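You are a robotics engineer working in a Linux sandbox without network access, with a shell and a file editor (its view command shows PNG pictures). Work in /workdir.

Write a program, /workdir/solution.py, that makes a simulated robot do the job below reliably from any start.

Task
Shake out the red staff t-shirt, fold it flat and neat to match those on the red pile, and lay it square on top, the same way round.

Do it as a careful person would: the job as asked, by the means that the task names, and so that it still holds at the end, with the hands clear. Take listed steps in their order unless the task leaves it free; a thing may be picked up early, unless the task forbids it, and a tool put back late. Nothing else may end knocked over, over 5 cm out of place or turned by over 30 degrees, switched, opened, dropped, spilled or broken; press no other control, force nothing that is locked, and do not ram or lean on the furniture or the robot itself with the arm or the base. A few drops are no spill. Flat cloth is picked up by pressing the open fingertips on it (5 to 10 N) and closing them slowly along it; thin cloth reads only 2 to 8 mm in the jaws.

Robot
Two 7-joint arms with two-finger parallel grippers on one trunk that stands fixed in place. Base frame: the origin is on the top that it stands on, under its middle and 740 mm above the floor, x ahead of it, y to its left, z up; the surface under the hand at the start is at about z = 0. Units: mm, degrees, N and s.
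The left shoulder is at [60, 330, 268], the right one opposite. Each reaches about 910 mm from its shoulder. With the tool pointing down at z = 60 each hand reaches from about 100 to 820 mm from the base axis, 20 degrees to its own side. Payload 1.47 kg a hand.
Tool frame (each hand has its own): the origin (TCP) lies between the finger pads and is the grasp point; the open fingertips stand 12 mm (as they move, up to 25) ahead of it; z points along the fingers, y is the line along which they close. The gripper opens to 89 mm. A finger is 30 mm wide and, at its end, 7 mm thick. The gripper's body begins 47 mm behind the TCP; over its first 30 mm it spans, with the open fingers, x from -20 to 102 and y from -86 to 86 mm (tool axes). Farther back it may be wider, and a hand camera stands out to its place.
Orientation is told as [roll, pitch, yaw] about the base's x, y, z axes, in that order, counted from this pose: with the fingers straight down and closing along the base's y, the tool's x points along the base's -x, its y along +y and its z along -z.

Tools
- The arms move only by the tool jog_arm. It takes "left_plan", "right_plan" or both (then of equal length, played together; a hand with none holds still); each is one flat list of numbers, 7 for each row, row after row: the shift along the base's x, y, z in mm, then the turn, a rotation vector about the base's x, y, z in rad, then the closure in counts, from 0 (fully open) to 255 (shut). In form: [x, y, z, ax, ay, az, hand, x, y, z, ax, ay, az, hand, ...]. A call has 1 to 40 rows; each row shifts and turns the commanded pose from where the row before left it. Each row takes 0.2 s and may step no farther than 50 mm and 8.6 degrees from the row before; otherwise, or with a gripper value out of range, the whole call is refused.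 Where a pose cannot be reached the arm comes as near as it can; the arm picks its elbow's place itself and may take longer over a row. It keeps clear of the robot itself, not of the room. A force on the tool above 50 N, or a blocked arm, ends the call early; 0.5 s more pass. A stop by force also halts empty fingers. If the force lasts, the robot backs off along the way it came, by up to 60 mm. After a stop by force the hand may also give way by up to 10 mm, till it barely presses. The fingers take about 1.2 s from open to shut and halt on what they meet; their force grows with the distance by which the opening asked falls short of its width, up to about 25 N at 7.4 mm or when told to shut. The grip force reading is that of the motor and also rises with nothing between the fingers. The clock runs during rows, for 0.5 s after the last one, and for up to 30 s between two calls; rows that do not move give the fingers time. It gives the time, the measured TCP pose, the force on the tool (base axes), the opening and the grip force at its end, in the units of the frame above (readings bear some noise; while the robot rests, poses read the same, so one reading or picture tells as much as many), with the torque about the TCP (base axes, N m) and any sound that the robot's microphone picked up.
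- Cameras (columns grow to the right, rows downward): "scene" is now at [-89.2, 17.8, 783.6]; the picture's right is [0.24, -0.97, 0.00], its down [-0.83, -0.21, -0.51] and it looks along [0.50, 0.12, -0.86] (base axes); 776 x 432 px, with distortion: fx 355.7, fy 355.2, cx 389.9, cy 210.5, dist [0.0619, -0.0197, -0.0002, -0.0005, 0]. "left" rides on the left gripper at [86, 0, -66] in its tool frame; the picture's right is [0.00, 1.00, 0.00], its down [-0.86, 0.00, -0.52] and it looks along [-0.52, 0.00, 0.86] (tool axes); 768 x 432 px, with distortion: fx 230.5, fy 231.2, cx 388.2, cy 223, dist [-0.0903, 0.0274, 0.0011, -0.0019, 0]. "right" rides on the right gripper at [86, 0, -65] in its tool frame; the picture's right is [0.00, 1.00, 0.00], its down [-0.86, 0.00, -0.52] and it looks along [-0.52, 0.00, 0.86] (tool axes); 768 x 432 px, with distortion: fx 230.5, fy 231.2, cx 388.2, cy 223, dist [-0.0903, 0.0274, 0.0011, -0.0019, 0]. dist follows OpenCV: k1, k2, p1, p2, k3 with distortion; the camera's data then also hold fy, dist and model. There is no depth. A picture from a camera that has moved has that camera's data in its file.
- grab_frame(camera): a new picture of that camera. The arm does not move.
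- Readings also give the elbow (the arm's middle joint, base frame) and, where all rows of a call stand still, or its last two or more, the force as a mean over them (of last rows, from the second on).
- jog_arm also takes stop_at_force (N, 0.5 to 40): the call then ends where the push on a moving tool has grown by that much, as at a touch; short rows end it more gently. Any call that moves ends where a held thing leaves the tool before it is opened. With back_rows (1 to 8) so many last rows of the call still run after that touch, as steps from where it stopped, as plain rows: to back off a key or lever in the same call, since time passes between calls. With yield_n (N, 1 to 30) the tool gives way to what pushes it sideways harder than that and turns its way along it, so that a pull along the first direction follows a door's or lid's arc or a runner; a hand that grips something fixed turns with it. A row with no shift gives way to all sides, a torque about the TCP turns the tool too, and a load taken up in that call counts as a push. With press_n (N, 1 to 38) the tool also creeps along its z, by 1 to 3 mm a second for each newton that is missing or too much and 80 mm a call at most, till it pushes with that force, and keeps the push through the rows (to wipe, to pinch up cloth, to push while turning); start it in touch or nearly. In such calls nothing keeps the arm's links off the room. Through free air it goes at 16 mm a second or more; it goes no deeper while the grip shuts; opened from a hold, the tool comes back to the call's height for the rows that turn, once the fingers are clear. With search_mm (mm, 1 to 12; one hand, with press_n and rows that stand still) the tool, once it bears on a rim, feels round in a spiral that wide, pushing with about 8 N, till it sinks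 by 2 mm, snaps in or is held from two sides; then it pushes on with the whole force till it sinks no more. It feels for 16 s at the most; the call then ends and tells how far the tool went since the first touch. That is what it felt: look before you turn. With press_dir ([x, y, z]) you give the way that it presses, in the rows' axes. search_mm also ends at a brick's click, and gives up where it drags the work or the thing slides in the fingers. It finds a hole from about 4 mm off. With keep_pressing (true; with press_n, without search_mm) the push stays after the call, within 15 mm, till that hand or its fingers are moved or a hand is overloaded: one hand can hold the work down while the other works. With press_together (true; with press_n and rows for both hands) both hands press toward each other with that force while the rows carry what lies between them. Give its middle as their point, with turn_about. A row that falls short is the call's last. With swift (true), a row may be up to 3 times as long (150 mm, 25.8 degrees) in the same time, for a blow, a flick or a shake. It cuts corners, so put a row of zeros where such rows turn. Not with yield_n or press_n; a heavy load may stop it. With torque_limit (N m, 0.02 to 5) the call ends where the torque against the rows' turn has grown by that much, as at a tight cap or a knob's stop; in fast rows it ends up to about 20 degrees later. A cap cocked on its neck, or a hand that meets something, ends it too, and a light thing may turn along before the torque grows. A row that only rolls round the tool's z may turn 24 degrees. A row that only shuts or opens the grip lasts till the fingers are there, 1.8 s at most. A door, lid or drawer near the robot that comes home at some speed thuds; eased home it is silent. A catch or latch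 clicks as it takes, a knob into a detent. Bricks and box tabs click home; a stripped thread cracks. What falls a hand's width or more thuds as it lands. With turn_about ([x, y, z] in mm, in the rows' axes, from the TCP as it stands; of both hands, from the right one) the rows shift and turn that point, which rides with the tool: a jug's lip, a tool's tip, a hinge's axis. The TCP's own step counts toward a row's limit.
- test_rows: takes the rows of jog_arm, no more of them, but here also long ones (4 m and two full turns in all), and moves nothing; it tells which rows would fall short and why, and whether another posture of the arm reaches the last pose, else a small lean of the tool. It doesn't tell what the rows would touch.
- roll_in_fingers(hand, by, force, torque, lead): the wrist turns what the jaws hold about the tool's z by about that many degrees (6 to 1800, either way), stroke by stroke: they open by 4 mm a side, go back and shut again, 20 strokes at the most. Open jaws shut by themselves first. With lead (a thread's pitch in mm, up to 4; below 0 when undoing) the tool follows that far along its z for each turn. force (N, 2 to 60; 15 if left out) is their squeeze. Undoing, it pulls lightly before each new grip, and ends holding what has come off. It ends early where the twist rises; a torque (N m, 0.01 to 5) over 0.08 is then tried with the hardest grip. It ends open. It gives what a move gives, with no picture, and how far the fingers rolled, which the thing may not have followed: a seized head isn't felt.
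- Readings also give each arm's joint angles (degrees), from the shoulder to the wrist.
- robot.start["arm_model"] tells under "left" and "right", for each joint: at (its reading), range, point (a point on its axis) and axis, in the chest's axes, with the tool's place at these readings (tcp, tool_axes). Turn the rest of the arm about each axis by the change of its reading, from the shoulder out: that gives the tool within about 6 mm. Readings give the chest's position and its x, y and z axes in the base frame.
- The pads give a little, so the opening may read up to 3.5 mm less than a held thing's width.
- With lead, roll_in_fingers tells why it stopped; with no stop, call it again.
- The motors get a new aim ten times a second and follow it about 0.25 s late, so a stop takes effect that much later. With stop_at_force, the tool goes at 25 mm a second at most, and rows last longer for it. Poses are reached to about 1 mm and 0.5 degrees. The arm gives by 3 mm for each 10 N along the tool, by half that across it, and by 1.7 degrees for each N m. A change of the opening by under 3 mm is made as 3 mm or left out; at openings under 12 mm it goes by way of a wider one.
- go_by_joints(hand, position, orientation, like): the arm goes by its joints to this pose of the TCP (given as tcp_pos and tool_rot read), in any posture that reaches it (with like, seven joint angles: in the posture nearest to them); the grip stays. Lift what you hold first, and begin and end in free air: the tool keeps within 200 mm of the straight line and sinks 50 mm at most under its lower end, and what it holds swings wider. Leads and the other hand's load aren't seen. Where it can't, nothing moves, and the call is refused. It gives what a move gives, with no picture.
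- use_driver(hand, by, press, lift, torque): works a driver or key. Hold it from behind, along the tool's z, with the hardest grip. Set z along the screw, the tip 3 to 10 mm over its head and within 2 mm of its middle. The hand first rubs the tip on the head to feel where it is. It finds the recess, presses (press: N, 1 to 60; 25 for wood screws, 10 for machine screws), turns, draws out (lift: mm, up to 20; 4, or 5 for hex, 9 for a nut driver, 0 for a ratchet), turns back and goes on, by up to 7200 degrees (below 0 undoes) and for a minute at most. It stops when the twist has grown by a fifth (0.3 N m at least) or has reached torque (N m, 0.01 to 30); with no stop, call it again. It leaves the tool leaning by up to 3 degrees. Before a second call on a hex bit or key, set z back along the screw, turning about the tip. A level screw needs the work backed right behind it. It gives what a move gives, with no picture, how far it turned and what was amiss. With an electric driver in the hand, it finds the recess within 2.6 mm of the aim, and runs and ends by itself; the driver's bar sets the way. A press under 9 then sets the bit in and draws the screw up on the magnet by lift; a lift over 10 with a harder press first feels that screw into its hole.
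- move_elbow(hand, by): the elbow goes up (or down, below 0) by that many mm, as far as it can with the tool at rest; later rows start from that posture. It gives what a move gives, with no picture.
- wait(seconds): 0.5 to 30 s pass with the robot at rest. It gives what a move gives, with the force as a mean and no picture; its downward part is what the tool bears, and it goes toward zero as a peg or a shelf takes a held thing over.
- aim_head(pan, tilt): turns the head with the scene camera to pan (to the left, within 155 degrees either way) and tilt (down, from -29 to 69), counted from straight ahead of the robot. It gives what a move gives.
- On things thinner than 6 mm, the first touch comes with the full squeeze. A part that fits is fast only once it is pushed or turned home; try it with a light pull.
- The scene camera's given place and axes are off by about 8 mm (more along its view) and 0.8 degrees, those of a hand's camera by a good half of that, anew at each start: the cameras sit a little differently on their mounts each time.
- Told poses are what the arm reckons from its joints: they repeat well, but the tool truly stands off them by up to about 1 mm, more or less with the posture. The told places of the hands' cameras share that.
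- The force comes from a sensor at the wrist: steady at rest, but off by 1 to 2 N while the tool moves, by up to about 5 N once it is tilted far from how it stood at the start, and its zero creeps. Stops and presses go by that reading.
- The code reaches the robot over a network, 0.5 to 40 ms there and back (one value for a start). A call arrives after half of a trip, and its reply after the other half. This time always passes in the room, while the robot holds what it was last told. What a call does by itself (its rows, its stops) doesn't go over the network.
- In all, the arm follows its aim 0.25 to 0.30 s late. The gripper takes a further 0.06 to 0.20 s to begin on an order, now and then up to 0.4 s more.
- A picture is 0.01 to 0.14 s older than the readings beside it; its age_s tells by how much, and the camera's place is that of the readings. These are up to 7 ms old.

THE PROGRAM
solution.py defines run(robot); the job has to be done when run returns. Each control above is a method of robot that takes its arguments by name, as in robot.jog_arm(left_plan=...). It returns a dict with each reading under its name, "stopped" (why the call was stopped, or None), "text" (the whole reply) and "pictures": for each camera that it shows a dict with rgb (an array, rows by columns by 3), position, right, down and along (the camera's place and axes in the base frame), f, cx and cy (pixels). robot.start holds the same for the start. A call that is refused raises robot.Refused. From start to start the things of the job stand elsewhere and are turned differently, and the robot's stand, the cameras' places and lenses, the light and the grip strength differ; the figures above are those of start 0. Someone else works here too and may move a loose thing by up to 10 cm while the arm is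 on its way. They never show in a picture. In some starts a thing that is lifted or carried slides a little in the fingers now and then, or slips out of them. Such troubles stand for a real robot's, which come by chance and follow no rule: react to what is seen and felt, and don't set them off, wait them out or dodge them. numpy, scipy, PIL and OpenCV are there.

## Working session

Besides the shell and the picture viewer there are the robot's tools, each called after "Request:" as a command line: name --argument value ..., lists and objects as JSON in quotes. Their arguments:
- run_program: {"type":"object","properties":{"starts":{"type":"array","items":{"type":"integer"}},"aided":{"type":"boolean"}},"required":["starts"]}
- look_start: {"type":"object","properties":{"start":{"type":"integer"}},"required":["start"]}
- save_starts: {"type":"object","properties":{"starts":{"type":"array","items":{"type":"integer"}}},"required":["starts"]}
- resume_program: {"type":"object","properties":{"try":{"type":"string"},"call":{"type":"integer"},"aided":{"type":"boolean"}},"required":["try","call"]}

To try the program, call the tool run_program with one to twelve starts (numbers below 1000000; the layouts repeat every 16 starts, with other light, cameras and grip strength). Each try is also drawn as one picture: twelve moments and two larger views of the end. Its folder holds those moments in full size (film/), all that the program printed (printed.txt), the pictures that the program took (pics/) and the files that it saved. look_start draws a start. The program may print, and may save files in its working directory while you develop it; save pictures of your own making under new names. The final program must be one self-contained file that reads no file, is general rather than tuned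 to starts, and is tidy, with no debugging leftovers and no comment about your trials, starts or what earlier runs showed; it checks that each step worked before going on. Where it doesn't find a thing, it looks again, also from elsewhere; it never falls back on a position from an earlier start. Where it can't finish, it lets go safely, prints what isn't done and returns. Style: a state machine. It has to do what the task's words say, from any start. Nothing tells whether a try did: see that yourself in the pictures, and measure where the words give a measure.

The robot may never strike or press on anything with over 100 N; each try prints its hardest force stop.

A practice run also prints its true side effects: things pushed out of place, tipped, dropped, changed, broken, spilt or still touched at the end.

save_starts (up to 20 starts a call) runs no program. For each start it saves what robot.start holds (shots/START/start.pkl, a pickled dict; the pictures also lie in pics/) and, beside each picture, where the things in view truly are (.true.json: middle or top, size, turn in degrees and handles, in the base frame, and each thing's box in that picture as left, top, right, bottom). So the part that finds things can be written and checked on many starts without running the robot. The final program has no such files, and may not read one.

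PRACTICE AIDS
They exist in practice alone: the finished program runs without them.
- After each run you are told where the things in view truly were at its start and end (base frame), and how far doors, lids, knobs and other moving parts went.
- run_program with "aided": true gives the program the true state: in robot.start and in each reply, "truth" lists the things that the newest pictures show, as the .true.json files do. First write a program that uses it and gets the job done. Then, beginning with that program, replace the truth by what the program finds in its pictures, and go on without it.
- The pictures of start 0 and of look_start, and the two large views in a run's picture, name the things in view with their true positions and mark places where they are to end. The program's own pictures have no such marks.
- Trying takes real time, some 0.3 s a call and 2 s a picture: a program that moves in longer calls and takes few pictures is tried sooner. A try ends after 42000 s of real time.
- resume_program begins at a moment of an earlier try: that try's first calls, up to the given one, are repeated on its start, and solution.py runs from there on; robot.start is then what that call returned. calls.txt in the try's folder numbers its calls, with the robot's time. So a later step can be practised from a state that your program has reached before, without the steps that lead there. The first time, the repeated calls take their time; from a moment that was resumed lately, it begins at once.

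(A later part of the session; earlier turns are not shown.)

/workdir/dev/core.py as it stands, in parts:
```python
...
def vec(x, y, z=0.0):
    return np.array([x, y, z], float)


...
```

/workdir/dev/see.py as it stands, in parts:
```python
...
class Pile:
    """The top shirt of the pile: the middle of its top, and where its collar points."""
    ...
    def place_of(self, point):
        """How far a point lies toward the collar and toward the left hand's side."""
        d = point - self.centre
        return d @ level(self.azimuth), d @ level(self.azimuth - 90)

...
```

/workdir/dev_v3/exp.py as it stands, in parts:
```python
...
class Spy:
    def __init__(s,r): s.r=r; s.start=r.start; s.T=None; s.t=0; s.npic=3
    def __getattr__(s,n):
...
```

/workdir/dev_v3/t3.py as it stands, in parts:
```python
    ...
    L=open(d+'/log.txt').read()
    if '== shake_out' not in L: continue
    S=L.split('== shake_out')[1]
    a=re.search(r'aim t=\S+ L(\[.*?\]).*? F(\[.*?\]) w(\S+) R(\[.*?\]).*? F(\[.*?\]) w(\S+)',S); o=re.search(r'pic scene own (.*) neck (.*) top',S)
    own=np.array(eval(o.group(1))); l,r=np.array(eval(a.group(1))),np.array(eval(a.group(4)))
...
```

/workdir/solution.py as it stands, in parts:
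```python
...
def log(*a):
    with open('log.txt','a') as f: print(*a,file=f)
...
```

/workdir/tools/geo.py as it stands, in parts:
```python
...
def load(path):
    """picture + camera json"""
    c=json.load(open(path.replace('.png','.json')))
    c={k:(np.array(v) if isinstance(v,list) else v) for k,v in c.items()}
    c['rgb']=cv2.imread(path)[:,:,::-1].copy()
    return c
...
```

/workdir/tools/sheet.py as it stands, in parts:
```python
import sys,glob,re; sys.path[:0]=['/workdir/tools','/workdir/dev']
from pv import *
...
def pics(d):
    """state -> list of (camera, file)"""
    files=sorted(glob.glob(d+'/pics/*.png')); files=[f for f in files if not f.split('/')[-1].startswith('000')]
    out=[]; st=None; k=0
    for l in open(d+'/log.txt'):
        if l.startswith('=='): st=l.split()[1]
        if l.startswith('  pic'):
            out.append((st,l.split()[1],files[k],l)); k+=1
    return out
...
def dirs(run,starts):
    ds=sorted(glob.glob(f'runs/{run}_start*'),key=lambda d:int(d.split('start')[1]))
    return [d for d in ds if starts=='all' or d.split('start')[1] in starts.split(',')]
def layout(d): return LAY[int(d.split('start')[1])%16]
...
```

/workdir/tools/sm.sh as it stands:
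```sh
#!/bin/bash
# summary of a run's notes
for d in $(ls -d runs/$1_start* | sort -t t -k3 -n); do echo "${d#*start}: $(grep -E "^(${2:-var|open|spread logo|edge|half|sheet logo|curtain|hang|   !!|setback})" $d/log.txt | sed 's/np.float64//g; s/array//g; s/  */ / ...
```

Request:
run_program --starts '[160,161,162,163,166,167,169,170,172,173,174,175]' --aided true

```text
start 160: the program ran to its end; ended at 181 s after 98 calls; force stops 0; side effects: none; picture: runs/025_start160/film.png
truly, at the start (base frame, mm): red staff t-shirt middle [350.0, 86.0, 46.0], its own corners (two of the hem, then the upper outer ends) [[355.0, -21.0, 2.0], [357.0, 16.0, 1.0], [428.0, 18.0, 30.0], [416.0, 12.0, 4.0]], the middle of its top edge [344.0, 148.0, 80.0], 12% lying open; folded staff t-shirt middle [538.0, -194.0, 29.0], turned 136.0 degrees; folded staff t-shirt middle [537.0, -201.0, 9.0], turned 134.0 degrees; laundry basket middle [286.0, -463.0, 45.0], turned 135.0 degrees
truly, at the end (base frame, mm): red staff t-shirt middle [543.0, -184.0, 52.0], its own corners (two of the hem, then the upper outer ends) [[496.0, -330.0, 42.0], [455.0, -252.0, 55.0], [498.0, -269.0, 46.0], [487.0, -188.0, 40.0]], the middle of its top edge [413.0, -309.0, 42.0], 28% lying open; laundry basket middle [286.0, -463.0, 45.0], turned 135.0 degrees
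The shirt lies folded on the pile.

start 161: the program crashed; ended at 175 s after 93 calls; force stops 0; side effects: none; picture: runs/025_start161/film.png
truly, at the start (base frame, mm): red staff t-shirt middle [433.0, 37.0, 46.0], its own corners (two of the hem, then the upper outer ends) [[473.0, -62.0, 2.0], [463.0, -27.0, 1.0], [530.0, -2.0, 30.0], [519.0, -12.0, 4.0]], the middle of its top edge [406.0, 93.0, 79.0], 12% lying open; folded staff t-shirt middle [574.0, -229.0, 29.0], turned 136.0 degrees; folded staff t-shirt middle [573.0, -236.0, 9.0], turned 134.0 degrees; laundry basket middle [322.0, -499.0, 45.0], turned 135.0 degrees
truly, at the end (base frame, mm): red staff t-shirt middle [589.0, -218.0, 54.0], its own corners (two of the hem, then the upper outer ends) [[515.0, -211.0, 41.0], [468.0, -235.0, 53.0], [578.0, -304.0, 58.0], [490.0, -282.0, 40.0]], the middle of its top edge [427.0, -342.0, 41.0], 30% lying open; laundry basket middle [322.0, -499.0, 45.0], turned 135.0 degrees
Traceback (most recent call last):
  File "solution.py", line 469, in run
    state = state()
  File "solution.py", line 824, in inspect
    raise Setback(f"the folded shirt lies {max(overhang, astray):.0f} mm off the pile's edges")
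<run_path>.Setback: the folded shirt lies 29 mm off the pile's edges

During handling of the above exception, another exception occurred:

Traceback (most recent call last):
  File "solution.py", line 888, in run
    Job(Spy(robot)).run()
    ~~~~~~~~~~~~~~~~~~~^^
  File "solution.py", line 470, in run
    except (Setback, self.arms.robot.Refused) as trouble:
TypeError: catching classes that do not inherit from BaseException is not allowed

start 162: the program ran to its end; ended at 175 s after 98 calls; force stops 0; side effects: none; picture: runs/025_start162/film.png
truly, at the start (base frame, mm): red staff t-shirt middle [337.0, 5.0, 46.0], its own corners (two of the hem, then the upper outer ends) [[350.0, -101.0, 2.0], [349.0, -64.0, 1.0], [420.0, -58.0, 30.0], [408.0, -65.0, 4.0]], the middle of its top edge [327.0, 66.0, 80.0], 12% lying open; folded staff t-shirt middle [538.0, -265.0, 29.0], turned 136.0 degrees; folded staff t-shirt middle [537.0, -272.0, 9.0], turned 134.0 degrees; laundry basket middle [286.0, -534.0, 45.0], turned 135.0 degrees
truly, at the end (base frame, mm): red staff t-shirt middle [545.0, -253.0, 52.0], its own corners (two of the hem, then the upper outer ends) [[486.0, -390.0, 41.0], [442.0, -302.0, 52.0], [521.0, -329.0, 51.0], [476.0, -250.0, 40.0]], the middle of its top edge [410.0, -380.0, 41.0], 29% lying open; laundry basket middle [286.0, -534.0, 45.0], turned 135.0 degrees; folded staff t-shirt middle [538.0, -265.0, 29.0], turned 136.0 degrees
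The shirt lies folded on the pile.

start 163: the program ran to its end; ended at 181 s after 94 calls; force stops 0; side effects: none; picture: runs/025_start163/film.png
truly, at the start (base frame, mm): red staff t-shirt middle [275.0, 6.0, 46.0], its own corners (two of the hem, then the upper outer ends) [[284.0, -100.0, 2.0], [285.0, -64.0, 1.0], [356.0, -60.0, 30.0], [343.0, -67.0, 4.0]], the middle of its top edge [268.0, 68.0, 80.0], 12% lying open; folded staff t-shirt middle [467.0, -265.0, 29.0], turned 136.0 degrees; folded staff t-shirt middle [467.0, -272.0, 9.0], turned 134.0 degrees
truly, at the end (base frame, mm): red staff t-shirt middle [479.0, -244.0, 54.0], its own corners (two of the hem, then the upper outer ends) [[416.0, -256.0, 58.0], [370.0, -288.0, 57.0], [380.0, -258.0, 64.0], [397.0, -278.0, 40.0]], the middle of its top edge [335.0, -378.0, 41.0], 29% lying open; laundry basket middle [216.0, -534.0, 45.0], turned 135.0 degrees; folded staff t-shirt middle [468.0, -265.0, 29.0], turned 136.0 degrees; folded staff t-shirt middle [467.0, -272.0, 9.0], turned 134.0 degrees
The shirt lies folded on the pile.

start 166: the program ran to its end; ended at 184 s after 94 calls; force stops 0; side effects: none; picture: runs/025_start166/film.png
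truly, at the start (base frame, mm): red staff t-shirt middle [303.0, 53.0, 47.0], its own corners (two of the hem, then the upper outer ends) [[366.0, -34.0, 2.0], [347.0, -2.0, 1.0], [406.0, 39.0, 30.0], [399.0, 26.0, 4.0]], the middle of its top edge [264.0, 101.0, 81.0], 12% lying open; folded staff t-shirt middle [538.0, -194.0, 29.0], turned 136.0 degrees; folded staff t-shirt middle [537.0, -201.0, 9.0], turned 134.0 degrees; laundry basket middle [286.0, -463.0, 45.0], turned 135.0 degrees
truly, at the end (base frame, mm): red staff t-shirt middle [549.0, -180.0, 54.0], its own corners (two of the hem, then the upper outer ends) [[499.0, -276.0, 45.0], [488.0, -247.0, 56.0], [507.0, -274.0, 47.0], [476.0, -164.0, 40.0]], the middle of its top edge [411.0, -317.0, 41.0], 29% lying open; laundry basket middle [286.0, -463.0, 45.0], turned 135.0 degrees
The shirt lies folded on the pile.

start 167: the program ran to its end; ended at 178 s after 101 calls; force stops 0; side effects: none; picture: runs/025_start167/film.png
truly, at the start (base frame, mm): red staff t-shirt middle [309.0, 57.0, 46.0], its own corners (two of the hem, then the upper outer ends) [[347.0, -43.0, 2.0], [337.0, -8.0, 1.0], [405.0, 16.0, 30.0], [395.0, 6.0, 4.0]], the middle of its top edge [285.0, 114.0, 80.0], 12% lying open; folded staff t-shirt middle [538.0, -194.0, 29.0], turned 136.0 degrees; folded staff t-shirt middle [537.0, -201.0, 9.0], turned 134.0 degrees; laundry basket middle [286.0, -463.0, 45.0], turned 135.0 degrees
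truly, at the end (base frame, mm): red staff t-shirt middle [543.0, -183.0, 52.0], its own corners (two of the hem, then the upper outer ends) [[477.0, -282.0, 41.0], [407.0, -200.0, 47.0], [525.0, -270.0, 58.0], [469.0, -196.0, 40.0]], the middle of its top edge [417.0, -310.0, 41.0], 28% lying open; laundry basket middle [286.0, -463.0, 45.0], turned 135.0 degrees
The shirt lies folded on the pile.

start 169: the program ran to its end; ended at 184 s after 97 calls; force stops 0; side effects: none; picture: runs/025_start169/film.png
truly, at the start (base frame, mm): red staff t-shirt middle [287.0, 7.0, 46.0], its own corners (two of the hem, then the upper outer ends) [[311.0, -97.0, 2.0], [307.0, -61.0, 1.0], [377.0, -46.0, 30.0], [365.0, -55.0, 4.0]], the middle of its top edge [270.0, 67.0, 80.0], 12% lying open; folded staff t-shirt middle [467.0, -265.0, 29.0], turned 136.0 degrees; folded staff t-shirt middle [467.0, -272.0, 9.0], turned 134.0 degrees
truly, at the end (base frame, mm): red staff t-shirt middle [475.0, -250.0, 53.0], its own corners (two of the hem, then the upper outer ends) [[410.0, -348.0, 45.0], [388.0, -316.0, 52.0], [439.0, -332.0, 52.0], [397.0, -235.0, 40.0]], the middle of its top edge [340.0, -382.0, 41.0], 29% lying open; laundry basket middle [216.0, -534.0, 45.0], turned 135.0 degrees; folded staff t-shirt middle [468.0, -265.0, 29.0], turned 136.0 degrees; folded staff t-shirt middle [467.0, -272.0, 9.0], turned 134.0 degrees
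The shirt lies folded on the pile.

start 170: the program ran to its end; ended at 178 s after 97 calls; force stops 0; side effects: none; picture: runs/025_start170/film.png
truly, at the start (base frame, mm): red staff t-shirt middle [352.0, 38.0, 46.0], its own corners (two of the hem, then the upper outer ends) [[388.0, -63.0, 2.0], [379.0, -27.0, 1.0], [447.0, -5.0, 30.0], [436.0, -14.0, 4.0]], the middle of its top edge [328.0, 96.0, 79.0], 12% lying open; folded staff t-shirt middle [503.0, -229.0, 29.0], turned 136.0 degrees; folded staff t-shirt middle [502.0, -236.0, 9.0], turned 134.0 degrees; laundry basket middle [251.0, -499.0, 45.0], turned 135.0 degrees
truly, at the end (base frame, mm): red staff t-shirt middle [510.0, -216.0, 54.0], its own corners (two of the hem, then the upper outer ends) [[433.0, -297.0, 42.0], [380.0, -257.0, 45.0], [482.0, -289.0, 63.0], [421.0, -228.0, 40.0]], the middle of its top edge [395.0, -343.0, 41.0], 27% lying open; laundry basket middle [251.0, -499.0, 45.0], turned 135.0 degrees; folded staff t-shirt middle [503.0, -229.0, 29.0], turned 136.0 degrees
The shirt lies folded on the pile.

start 172: the program crashed; ended at 65 s after 44 calls; force stops 0; side effects: staff shirt is still touched; picture: runs/025_start172/film.png
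truly, at the start (base frame, mm): red staff t-shirt middle [375.0, 44.0, 46.0], its own corners (two of the hem, then the upper outer ends) [[430.0, -48.0, 2.0], [415.0, -14.0, 1.0], [477.0, 21.0, 30.0], [469.0, 9.0, 4.0]], the middle of its top edge [341.0, 95.0, 80.0], 12% lying open; folded staff t-shirt middle [574.0, -229.0, 29.0], turned 136.0 degrees; folded staff t-shirt middle [573.0, -236.0, 9.0], turned 134.0 degrees; laundry basket middle [322.0, -499.0, 45.0], turned 135.0 degrees
truly, at the end (base frame, mm): red staff t-shirt middle [451.0, -119.0, 508.0], its own corners (two of the hem, then the upper outer ends) [[406.0, 98.0, 312.0], [414.0, 268.0, 482.0], [472.0, -227.0, 265.0], [507.0, -349.0, 439.0]], the middle of its top edge [487.0, -294.0, 626.0], 13% lying open
Traceback (most recent call last):
  File "solution.py", line 469, in run
    state = state()
  File "solution.py", line 679, in second_corner
    tip = self.trailing_tip(155)
  File "solution.py", line 634, in trailing_tip
    raise Setback("no corner came to lie on the table")
<run_path>.Setback: no corner came to lie on the table

During handling of the above exception, another exception occurred:

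Traceback (most recent call last):
  File "solution.py", line 888, in run
    Job(Spy(robot)).run()
    ~~~~~~~~~~~~~~~~~~~^^
  File "solution.py", line 470, in run
    except (Setback, self.arms.robot.Refused) as trouble:
TypeError: catching classes that do not inherit from BaseException is not allowed

start 173: the program ran to its end; ended at 187 s after 97 calls; force stops 0; side effects: none; picture: runs/025_start173/film.png
truly, at the start (base frame, mm): red staff t-shirt middle [283.0, 5.0, 46.0], its own corners (two of the hem, then the upper outer ends) [[307.0, -100.0, 2.0], [303.0, -64.0, 1.0], [373.0, -49.0, 30.0], [361.0, -58.0, 4.0]], the middle of its top edge [266.0, 64.0, 80.0], 12% lying open; folded staff t-shirt middle [467.0, -265.0, 29.0], turned 136.0 degrees; folded staff t-shirt middle [467.0, -272.0, 9.0], turned 134.0 degrees; laundry basket middle [216.0, -534.0, 45.0], turned 135.0 degrees
truly, at the end (base frame, mm): red staff t-shirt middle [483.0, -251.0, 52.0], its own corners (two of the hem, then the upper outer ends) [[406.0, -332.0, 41.0], [341.0, -306.0, 44.0], [475.0, -334.0, 50.0], [417.0, -260.0, 40.0]], the middle of its top edge [351.0, -377.0, 41.0], 29% lying open; laundry basket middle [216.0, -534.0, 45.0], turned 135.0 degrees; folded staff t-shirt middle [468.0, -265.0, 29.0], turned 136.0 degrees; folded staff t-shirt middle [467.0, -272.0, 9.0], turned 134.0 degrees
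The shirt lies folded on the pile.

start 174: the program ran to its end; ended at 176 s after 97 calls; force stops 0; side effects: none; picture: runs/025_start174/film.png
truly, at the start (base frame, mm): red staff t-shirt middle [348.0, 88.0, 46.0], its own corners (two of the hem, then the upper outer ends) [[379.0, -15.0, 2.0], [372.0, 21.0, 1.0], [441.0, 41.0, 30.0], [430.0, 32.0, 4.0]], the middle of its top edge [327.0, 146.0, 81.0], 12% lying open; folded staff t-shirt middle [538.0, -194.0, 29.0], turned 136.0 degrees; folded staff t-shirt middle [537.0, -201.0, 9.0], turned 134.0 degrees; laundry basket middle [286.0, -463.0, 45.0], turned 135.0 degrees
truly, at the end (base frame, mm): red staff t-shirt middle [540.0, -192.0, 52.0], its own corners (two of the hem, then the upper outer ends) [[469.0, -325.0, 41.0], [434.0, -260.0, 41.0], [526.0, -250.0, 53.0], [458.0, -207.0, 40.0]], the middle of its top edge [403.0, -310.0, 41.0], 28% lying open; laundry basket middle [286.0, -463.0, 45.0], turned 135.0 degrees
The shirt lies folded on the pile.

start 175: the program ran to its end; ended at 176 s after 100 calls; force stops 0; side effects: none; picture: runs/025_start175/film.png
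truly, at the start (base frame, mm): red staff t-shirt middle [334.0, 57.0, 46.0], its own corners (two of the hem, then the upper outer ends) [[352.0, -49.0, 2.0], [350.0, -12.0, 1.0], [421.0, -1.0, 30.0], [408.0, -9.0, 4.0]], the middle of its top edge [320.0, 117.0, 80.0], 12% lying open; folded staff t-shirt middle [538.0, -194.0, 29.0], turned 136.0 degrees; folded staff t-shirt middle [537.0, -201.0, 9.0], turned 134.0 degrees
truly, at the end (base frame, mm): red staff t-shirt middle [541.0, -193.0, 52.0], its own corners (two of the hem, then the upper outer ends) [[460.0, -296.0, 41.0], [405.0, -246.0, 43.0], [540.0, -262.0, 50.0], [457.0, -203.0, 40.0]], the middle of its top edge [406.0, -315.0, 41.0], 29% lying open; laundry basket middle [286.0, -463.0, 45.0], turned 135.0 degrees
The shirt lies folded on the pile.
```

```bash
cd /workdir; sed -i 's/s.start=r.start;/s.start=r.start; s.Refused=r.Refused;/' dev/exp.py; tools/sm.sh 025 "open|spread logo|edge|half|sheet logo|curtain|hang|   !!|setback|packet"; python tools/sheet.py viz/c.png 4 60 0.95 230,200,10 025 all inspect:right:0; python tools/sheet.py viz/a.png 4 39 0.7 280,330,130 025 all fold_in_half:right:0;  python tools/sheet.py viz/b.png 4 45 0.8 240,290,110 025 all fold_sides:right:0
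```

```text
160: hang 545;curtain 575 d332);open 434 1.0 True;spread logo 59 102;edge 244;half 214;sheet logo -54 117 ends -179 156;packet [4. 2.] 12 1 overhang 10 logo [20. 11.];
161: hang 545;curtain 555 d356);open 395 1.0 True;spread logo 65 167;edge 187;half 195;sheet logo -61 120 ends -185 162;packet [-5. 0.] 14 3 overhang 12 logo [29. -1.];
162: hang 560;curtain 590 d334);open 447 1.0 True;spread logo 68 106;edge 241;half 214;sheet logo -66 117 ends -178 156;packet [-0. 1.] 10 0 overhang 5 logo [14. 2.];
163: hang 545;curtain 555 d335);open 395 1.0 True;spread logo 54 155;edge 188;half 201;sheet logo -64 112 ends -184 151;packet [2. 7.] 22 9 overhang 12 logo [20. 0.];
166: hang 545;curtain 555 d340);open 408 1.0 True;spread logo 58 92;edge 252;half 215;sheet logo -62 125 ends -186 158;packet [-3. 5.] 15 -1 overhang 11 logo [24. 5.];
167: hang 548;curtain 598 d340);open 447 1.0 True;spread logo 55 135;edge 218;half 220;sheet logo -68 111 ends -186 151;packet [-3. 7.] 8 1 overhang 7 logo [17. -1.];
169: hang 539;curtain 569 d338);open 434 1.0 True;spread logo 61 115;edge 242;half 215;sheet logo -60 123 ends -179 154;packet [ 3. -3.] 13 18 overhang 12 logo [19. 2.];
170: hang 545;curtain 575 d320);open 408 1.0 True;spread logo 42 139;edge 222;half 218;sheet logo -65 115 ends -182 150;packet [-5. 9.] 10 -1 overhang 10 logo [14. 1.];
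172: hang 545;curtain 555 d242);
173: hang 551;curtain 561 d340);open 408 1.0 True;spread logo 59 151;edge 195;half 209;sheet logo -68 119 ends -180 150;packet [-8. 0.] 8 4 overhang 12 logo [8. 3.];
174: hang 551;curtain 581 d336);open 421 1.0 True;spread logo 53 138;edge 216;half 214;sheet logo -65 110 ends -185 163;packet [5. 4.] 3 0 overhang 6 logo [23. 2.];
175: hang 539;curtain 589 d328);open 434 1.0 True;spread logo 61 133;edge 200;half 206;sheet logo -70 114 ends -190 152;packet [ 5. -1.] 8 2 overhang 9 logo [25. 1.];
(1314, 1524, 3)
(1179, 1852, 3)
(1155, 1860, 3)
```

View /workdir/viz/c.png

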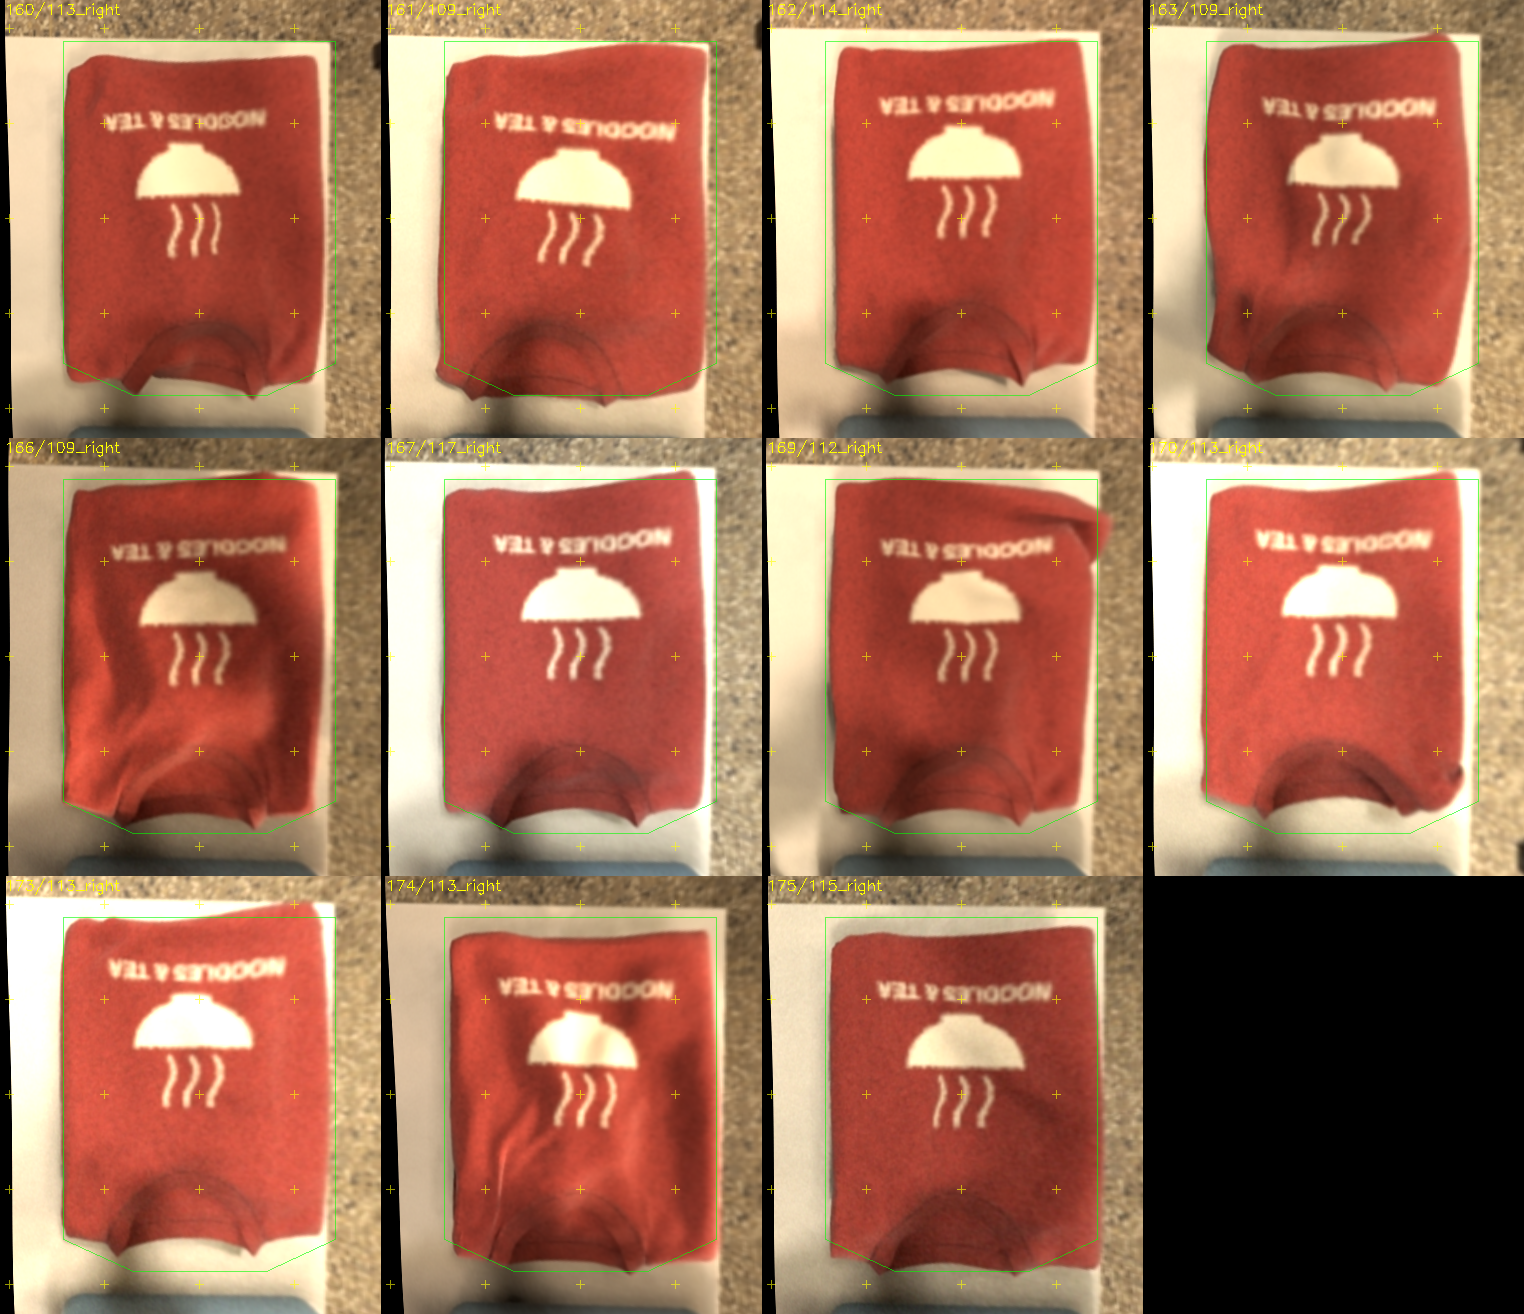

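View /workdir/viz/a.png

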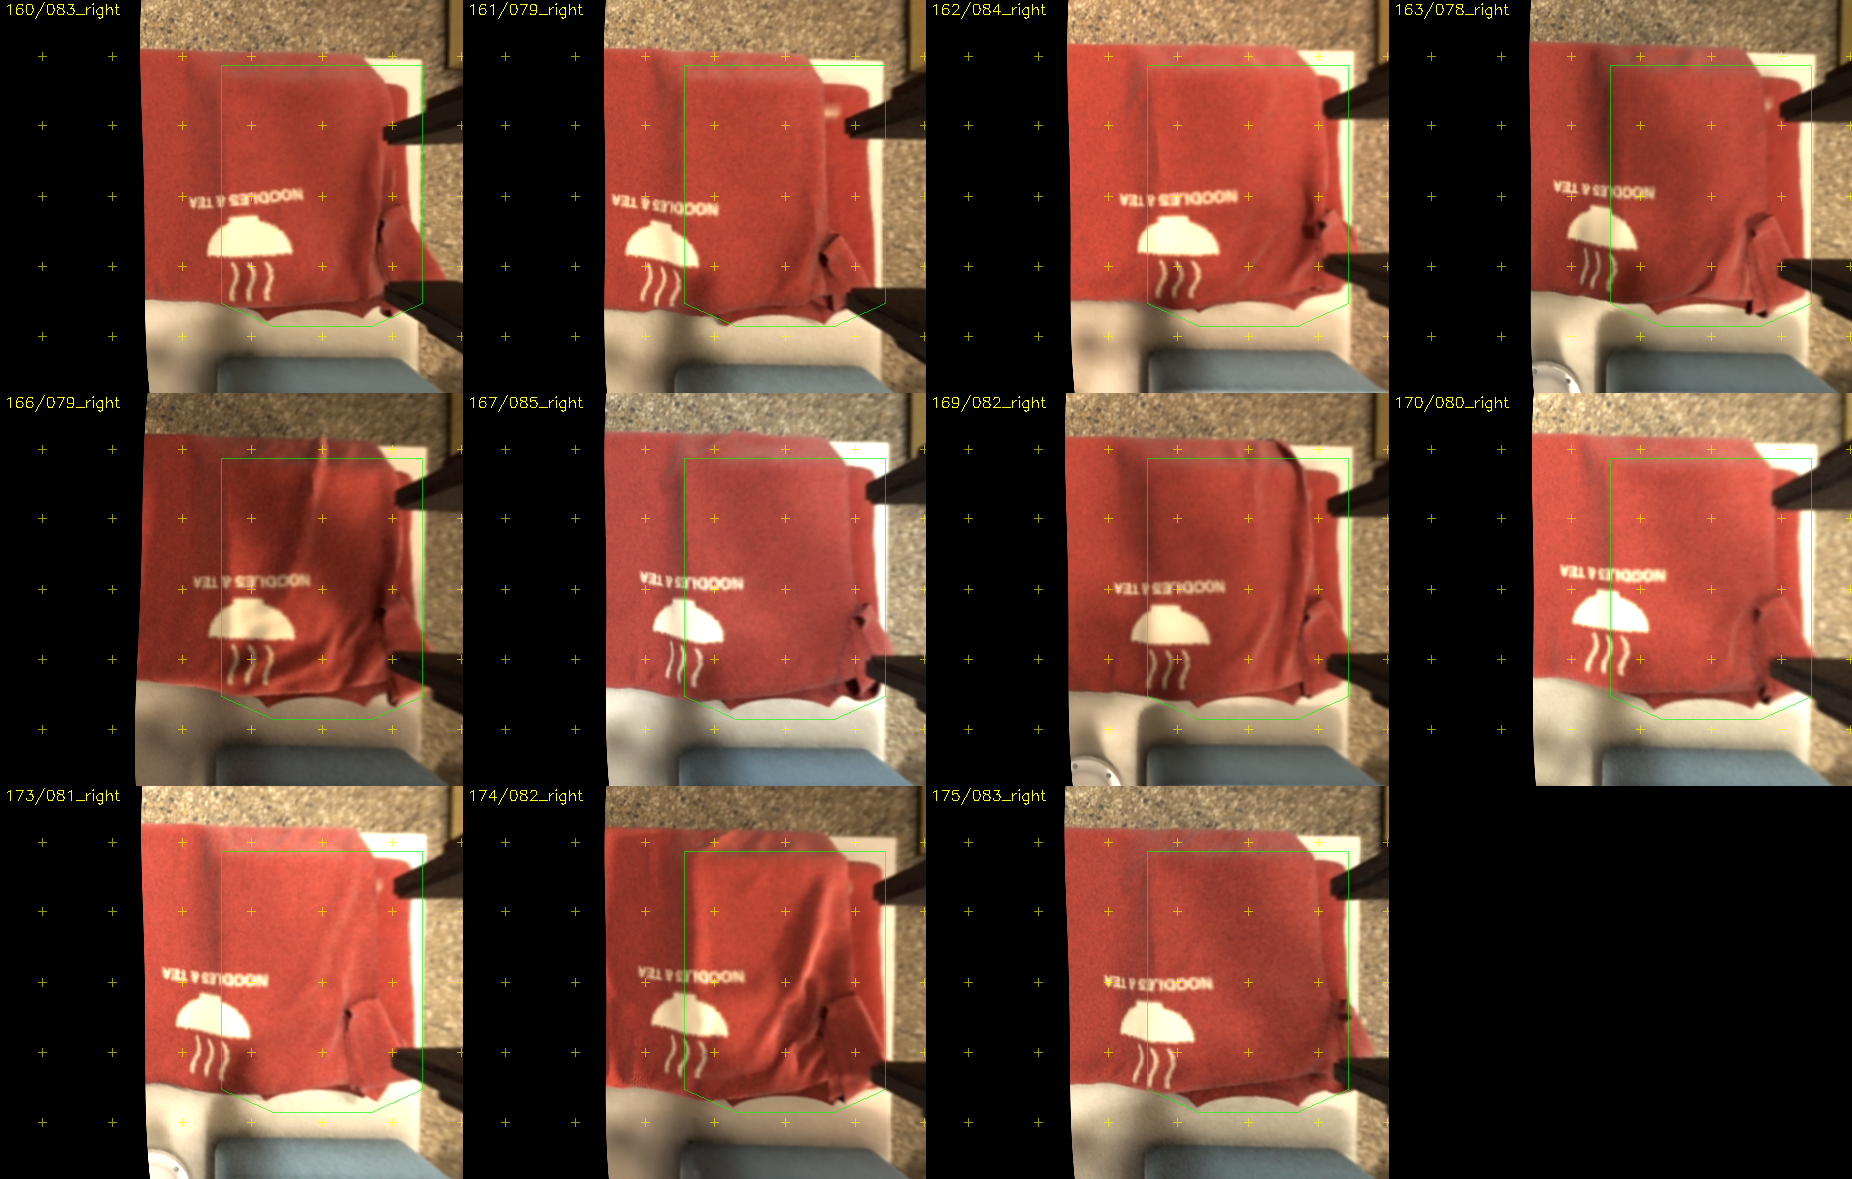

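View /workdir/viz/b.png

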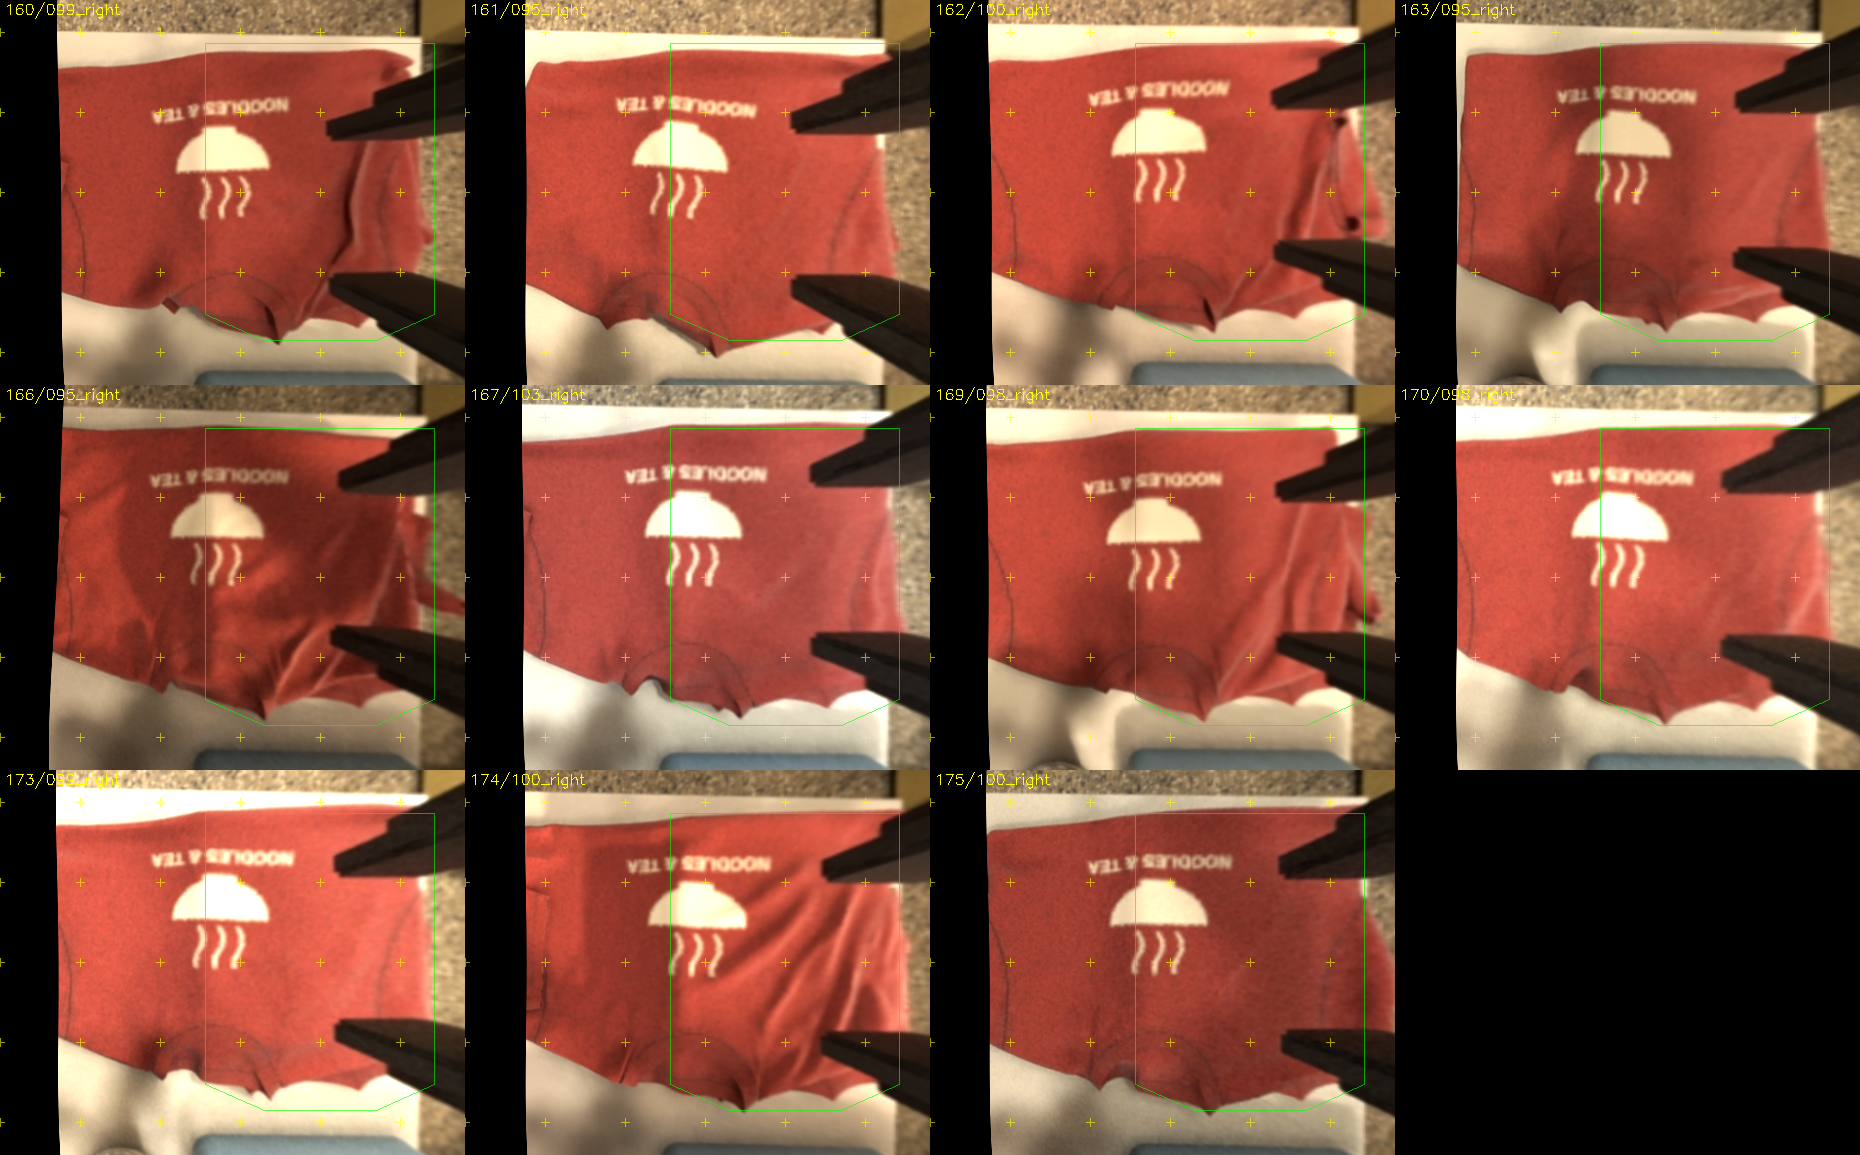

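```bash
cd /workdir && python - <<'EOF'
import json,glob
t=json.load(open(glob.glob('shots/0/pics/*scene.true.json')[0]))
for x in (t['things'] if isinstance(t,dict) else t): print(x)
print({k:v for k,v in t.items() if k!='things'} if isinstance(t,dict) else '')
EOF
ls runs/025_start160 runs/025_start160/film; cat > tools/pk.py <<'EOF'
"""true corners of finished packets in pile axes"""
import sys; sys.path[:0]=['/workdir/tools','/workdir/dev']
from sheet import *
for d in dirs(sys.argv[1],'all'):
    L=open(d+'/log.txt').read()
    if '== inspect' not in L: continue
    m=re.search(r'pic right own (.*) neck (.*) top (.*) corners (\[\[.*?\]\])(.*)',L[L.rindex('== inspect'):])
    if not m: continue
    P=Pile(vec(*PC[layout(d)],39),226.,372,286,None); f=lambda p:'(%4d %4d %2d)'%(*P.place_of(np.array(p,float)),p[2])
    print(d.split('start')[1],'top',m.group(3),'neck',f(eval(m.group(2))),'C',*map(f,eval(m.group(4))),'own',*map(f,eval(m.group(1))),m.group(5))
EOF
python tools/pk.py 025; python tools/pk.py 023
```

```text
{'name': 'red staff t-shirt', 'centre': [350.0, 86.0, 46.0], 'corners': [[235.0, 126.0, 72.0], [300.0, -44.0, 15.0], [470.0, 57.0, 5.0], [434.0, 180.0, 10.0]], 'top_z': 142.0, 'own_corners': [[355.0, -21.0, 2.0], [357.0, 16.0, 1.0], [428.0, 18.0, 30.0], [416.0, 12.0, 4.0]], 'lies_open': 0.12, 'neck': [344.0, 148.0, 80.0], 'box': [359, 178, 456, 256]}
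{'name': 'folded staff t-shirt', 'centre': [538.0, -194.0, 29.0], 'size': [286.0, 372.0, 20.0], 'yaw': 136.0, 'tilt': 0, 'foot_top_z': [20.0, 39.0], 'box': [445, 120, 611, 251]}
{'name': 'folded staff t-shirt', 'centre': [537.0, -201.0, 9.0], 'size': [286.0, 372.0, 20.0], 'yaw': 134.0, 'tilt': 0, 'foot_top_z': [-4.0, 22.0], 'box': [458, 175, 597, 252]}
{'time_s': 0.0}
runs/025_start160:
calls.txt
film
film.png
log.txt
pics
printed.txt
solution.py

runs/025_start160/film:
00_0s.png
01_17s.png
02_27s.png
03_45s.png
04_67s.png
05_73s.png
06_89s.png
07_102s.png
08_121s.png
09_147s.png
10_164s.png
11_181s.png
160 top 76.0 neck ( 169   10 42) C (-172  132 47) ( 155  137 55) ( 166 -122 57) (-179 -124 63) own ( 127  -64 42) (  99   19 55) (  81  -23 46) (  31   40 40) 
161 top 97.0 neck ( 183   27 41) C (-177  125 49) ( 165  137 43) ( 176 -142 35) (-177 -123 78) own (  28   54 41) (  77   72 53) (  51  -54 58) (  96   23 40) 
162 top 77.0 neck ( 171   12 41) C (-177  134 57) ( 162  137 52) ( 159 -130 51) (-181 -114 69) own ( 126  -49 41) (  93   43 52) (  57  -32 51) (  32   55 40) 
163 top 85.0 neck ( 172   16 41) C (-176  124 62) ( 149  146 40) ( 175 -112 53) (-181 -110 56) own (  28   42 58) (  83   53 57) (  55   67 64) (  57   41 40) 
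166 top 88.0 neck ( 176    5 41) C (-174  133 51) ( 162  144 51) ( 166 -120 60) (-176 -114 69) own (  86  -28 45) (  72    0 56) (  79  -33 47) (  21   65 40) 
167 top 81.0 neck ( 167    6 41) C (-173  135 48) ( 162  136 58) ( 158 -133 46) (-185 -105 67) own ( 105  -17 41) (  95   90 47) (  63  -43 58) (  49   48 40) 
169 top 86.0 neck ( 172   10 41) C ( 163  132 65) ( 163 -121 52) (-138 -150 66) (-183  133 59) own (  99  -16 45) (  91   21 52) (  67  -26 52) (  27   71 40) 
170 top 82.0 neck ( 157   -1 41) C (-167  134 51) ( 144  142 56) ( 147 -119 53) (-185 -111 67) own (  97    3 42) ( 105   69 45) (  57  -26 63) (  56   59 40) 
173 top 86.0 neck ( 161    5 41) C (-174  134 47) ( 151  136 57) ( 152 -135 53) (-182 -115 65) own (  90   -2 41) ( 117   62 44) (  44  -53 50) (  31   39 40) 
174 top 76.0 neck ( 177   16 41) C (-158  138 68) ( 165  130 59) ( 165 -137 55) (-168 -122 58) own ( 142  -41 41) ( 119   28 41) (  48  -30 53) (  64   48 40) 
175 top 82.0 neck ( 178   10 41) C (-162  127 53) ( 164  138 61) ( 172 -141 51) (-166 -124 67) own ( 127  -14 41) ( 129   59 43) (  47  -48 50) (  62   52 40) 
2 top 80.0 neck ( 156    1 41) C (-171  136 59) ( 137  139 59) ( 153 -127 58) (-172 -126 61) own ( 110    4 40) (  99   79 45) (  35  -35 54) (  36   24 40) 
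9 top 76.0 neck ( 168    9 41) C (-165  134 55) ( 146  144 60) ( 164 -136 56) (-173 -120 67) own ( 127  -16 41) ( 150   67 41) (  55  -23 55) (  49   39 40) 
19 top 81.0 neck ( 169   19 41) C (-176  128 54) ( 150  149 57) ( 165 -135 49) (-172 -135 57) own ( 109    5 41) ( 136   78 40) (  56  -16 56) (  52   52 42) 
21 top 79.0 neck ( 171   -2 41) C (-169  126 59) ( 155  139 54) ( 157 -147 51) (-178 -126 66) own ( 129  -38 41) (  99   88 49) (  75  -10 44) (  34   47 40) 
24 top 76.0 neck ( 187   18 36) C (-167  124 59) ( 162  149 42) ( 185 -136 50) (-151 -124 62) own ( 155  -30 41) (  89   63 61) (  61  -21 54) (  76   48 40) 
31 top 77.0 neck ( 176  -11 41) C (-163  142 59) ( 161  122 52) ( 167 -138 56) (-184 -111 61) own ( 107    6 41) ( 126   80 42) (  38  -38 56) (  69   15 40) 
```

View /workdir/runs/025_start174/film.png

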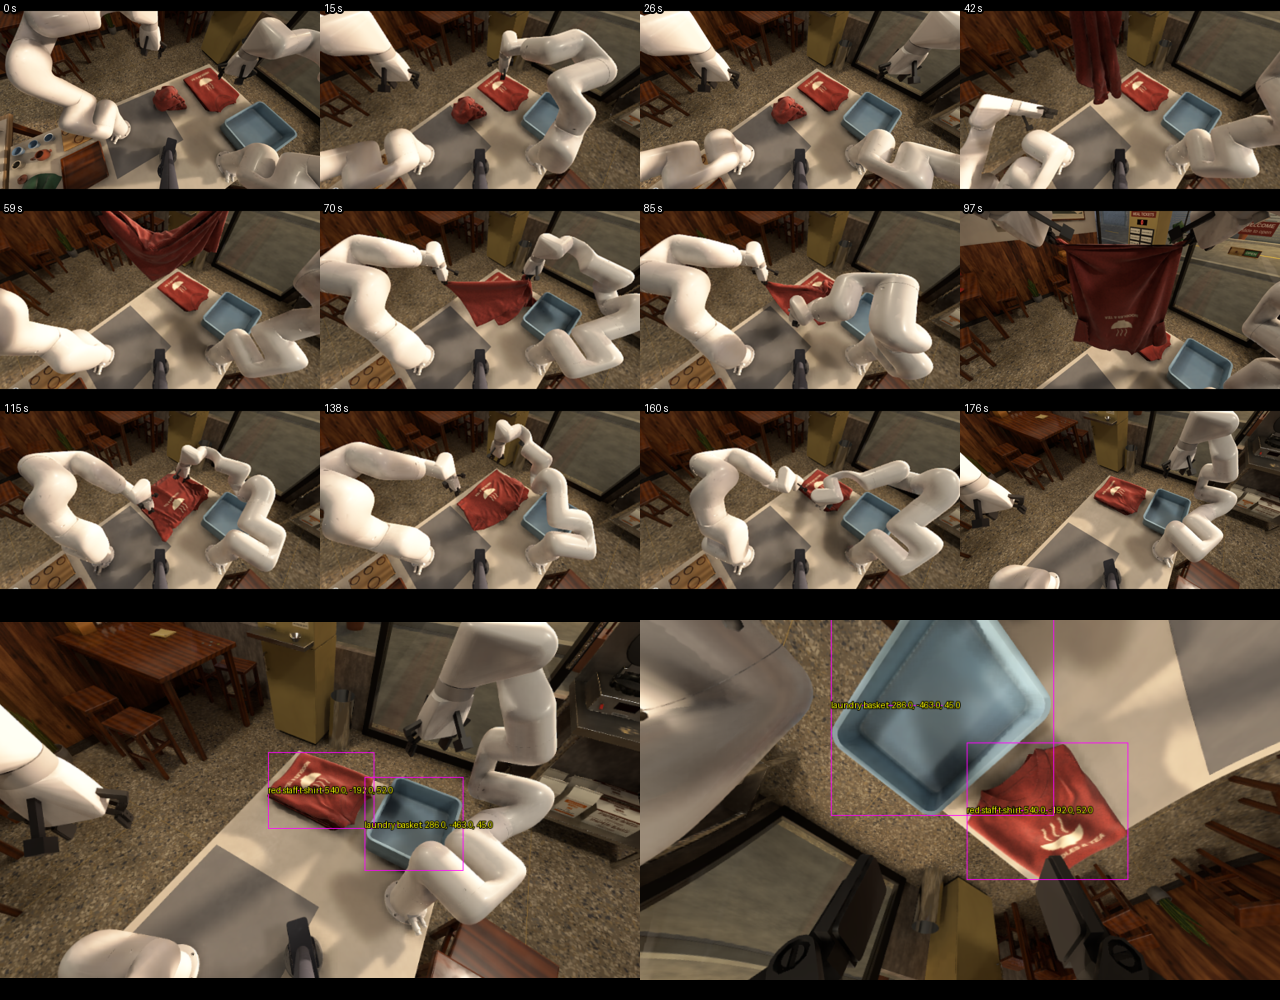

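```bash
cd /workdir && cat > dev/t6.py <<'EOF'
import sys; sys.path[:0]=['/workdir/tools','/workdir/dev']
from sheet import *
for run in sys.argv[1:]:
  for d in dirs(run,'all'):
    L=open(d+'/log.txt').read()
    if 'spread logo' not in L: continue
    S=L[L.index('== shake_out'):L.index('== spread')]
    o=re.findall(r'pic scene own (.*) neck (.*) top',S)[-1]; own=np.array(eval(o[0])); neck=np.array(eval(o[1]))
    j=re.findall(r'L(\[.*?\])\[.*?w([\d.]+) R(\[.*?\])\[.*?w([\d.]+)',S)[-1]; l,r=np.array(eval(j[0])),np.array(eval(j[2]))
    hem=sorted(own[:2],key=lambda p:-p[1]); sl=sorted(own[2:],key=lambda p:-p[1])
    print(d[5:],'span',l[1]-r[1],'A',hem[0]-l,j[1],'B',hem[1]-r,j[3],'sl',sl[0],sl[1],'neck',neck,re.search(r'spread logo.*',L).group(0)[12:])
EOF
python dev/t6.py 025 023; python tools/sheet.py viz/b.png 4 raw 0.85 120,0,660,432 025 all shake_out:scene:0
```

```text
025_start160 span 437 A [15  5 -7] 3.9 B [  5 -17   3] 3.9 sl [358 224 199] [ 334 -247  223] neck [373 -29 107] 59 102
025_start161 span 399 A [42 18 -8] 3.7 B [ 14 -15  -2] 3.7 sl [393 183 216] [ 340 -190  199] neck [352  27 106] 65 167
025_start162 span 449 A [ 6 -1 -3] 3.5 B [  8 -15   0] 3.5 sl [386 198 195] [ 346 -238  211] neck [363 -26 100] 68 106
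025_start163 span 396 A [18 15 -6] 3.7 B [  5 -25   8] 4.3 sl [410 192 221] [ 348 -217  215] neck [355   7 111] 54 155
025_start166 span 409 A [ 16  21 -13] 3.6 B [ 23 -14  -9] 5.8 sl [369 205 198] [ 349 -229  220] neck [370 -30 107] 58 92
025_start167 span 447 A [13 17 -3] 3.7 B [  8 -21   5] 4.4 sl [392 232 230] [ 313 -223  208] neck [364   9 113] 55 135
025_start169 span 434 A [ 24  14 -11] 3.6 B [  8 -16   0] 3.9 sl [378 220 206] [ 346 -208  214] neck [382 -12 108] 61 115
025_start170 span 410 A [14 25 -4] 3.6 B [ 18 -24  -2] 4.1 sl [384 211 210] [ 354 -209  212] neck [358 -16 106] 42 139
025_start173 span 410 A [10 17  2] 4.0 B [ 13 -15  -1] 5.3 sl [396 179 220] [ 337 -206  212] neck [365   4 106] 59 151
025_start174 span 423 A [ 28  22 -20] 3.5 B [ 16 -22   1] 4.0 sl [350 196 223] [ 324 -205  218] neck [364   1 115] 53 138
025_start175 span 434 A [ 6 14  2] 2.8 B [  5 -15   4] 3.7 sl [422 165 220] [ 320 -224  205] neck [363   1 103] 61 133
023_start0 span 430 A [15 10 -7] 3.9 B [ 11 -27   5] 3.9 sl [359 230 208] [ 315 -204  217] neck [374 -23 107] 55 110
023_start1 span 416 A [22 19 -8] 4.0 B [ 19 -25  -1] 4.0 sl [424 154 242] [ 335 -190  219] neck [358   1 113] 43 154
023_start2 span 431 A [11 19 -1] 4.4 B [ 16 -15  -4] 4.1 sl [400 191 225] [ 323 -186  216] neck [361  -4 115] 62 149
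023_start9 span 427 A [12 14 -3] 3.7 B [ 14 -16  -3] 4.1 sl [390 198 222] [ 324 -198  215] neck [348   2 110] 59 139
023_start12 span 417 A [15 22 -2] 4.9 B [ 13 -13  -3] 4.1 sl [402 145 271] [ 345 -204  223] neck [373   6 129] 30 151
023_start19 span 428 A [10 18  1] 4.0 B [ 14 -19  -2] 4.3 sl [384 210 231] [ 324 -228  222] neck [363   6 115] 51 133
023_start21 span 430 A [ 6 23 -2] 4.5 B [ 16 -21  -1] 3.8 sl [389 214 226] [ 322 -207  216] neck [360   1 107] 55 129
023_start24 span 401 A [3 5 2] 3.7 B [  8 -18   3] 4.1 sl [400 142 221] [ 329 -225  219] neck [359  -5 107] 54 129
023_start31 span 415 A [12  6 -8] 4.5 B [ 14 -24   4] 5.1 sl [392 167 250] [ 335 -204  218] neck [361   5 119] 35 142
(1101, 1836, 3)
```

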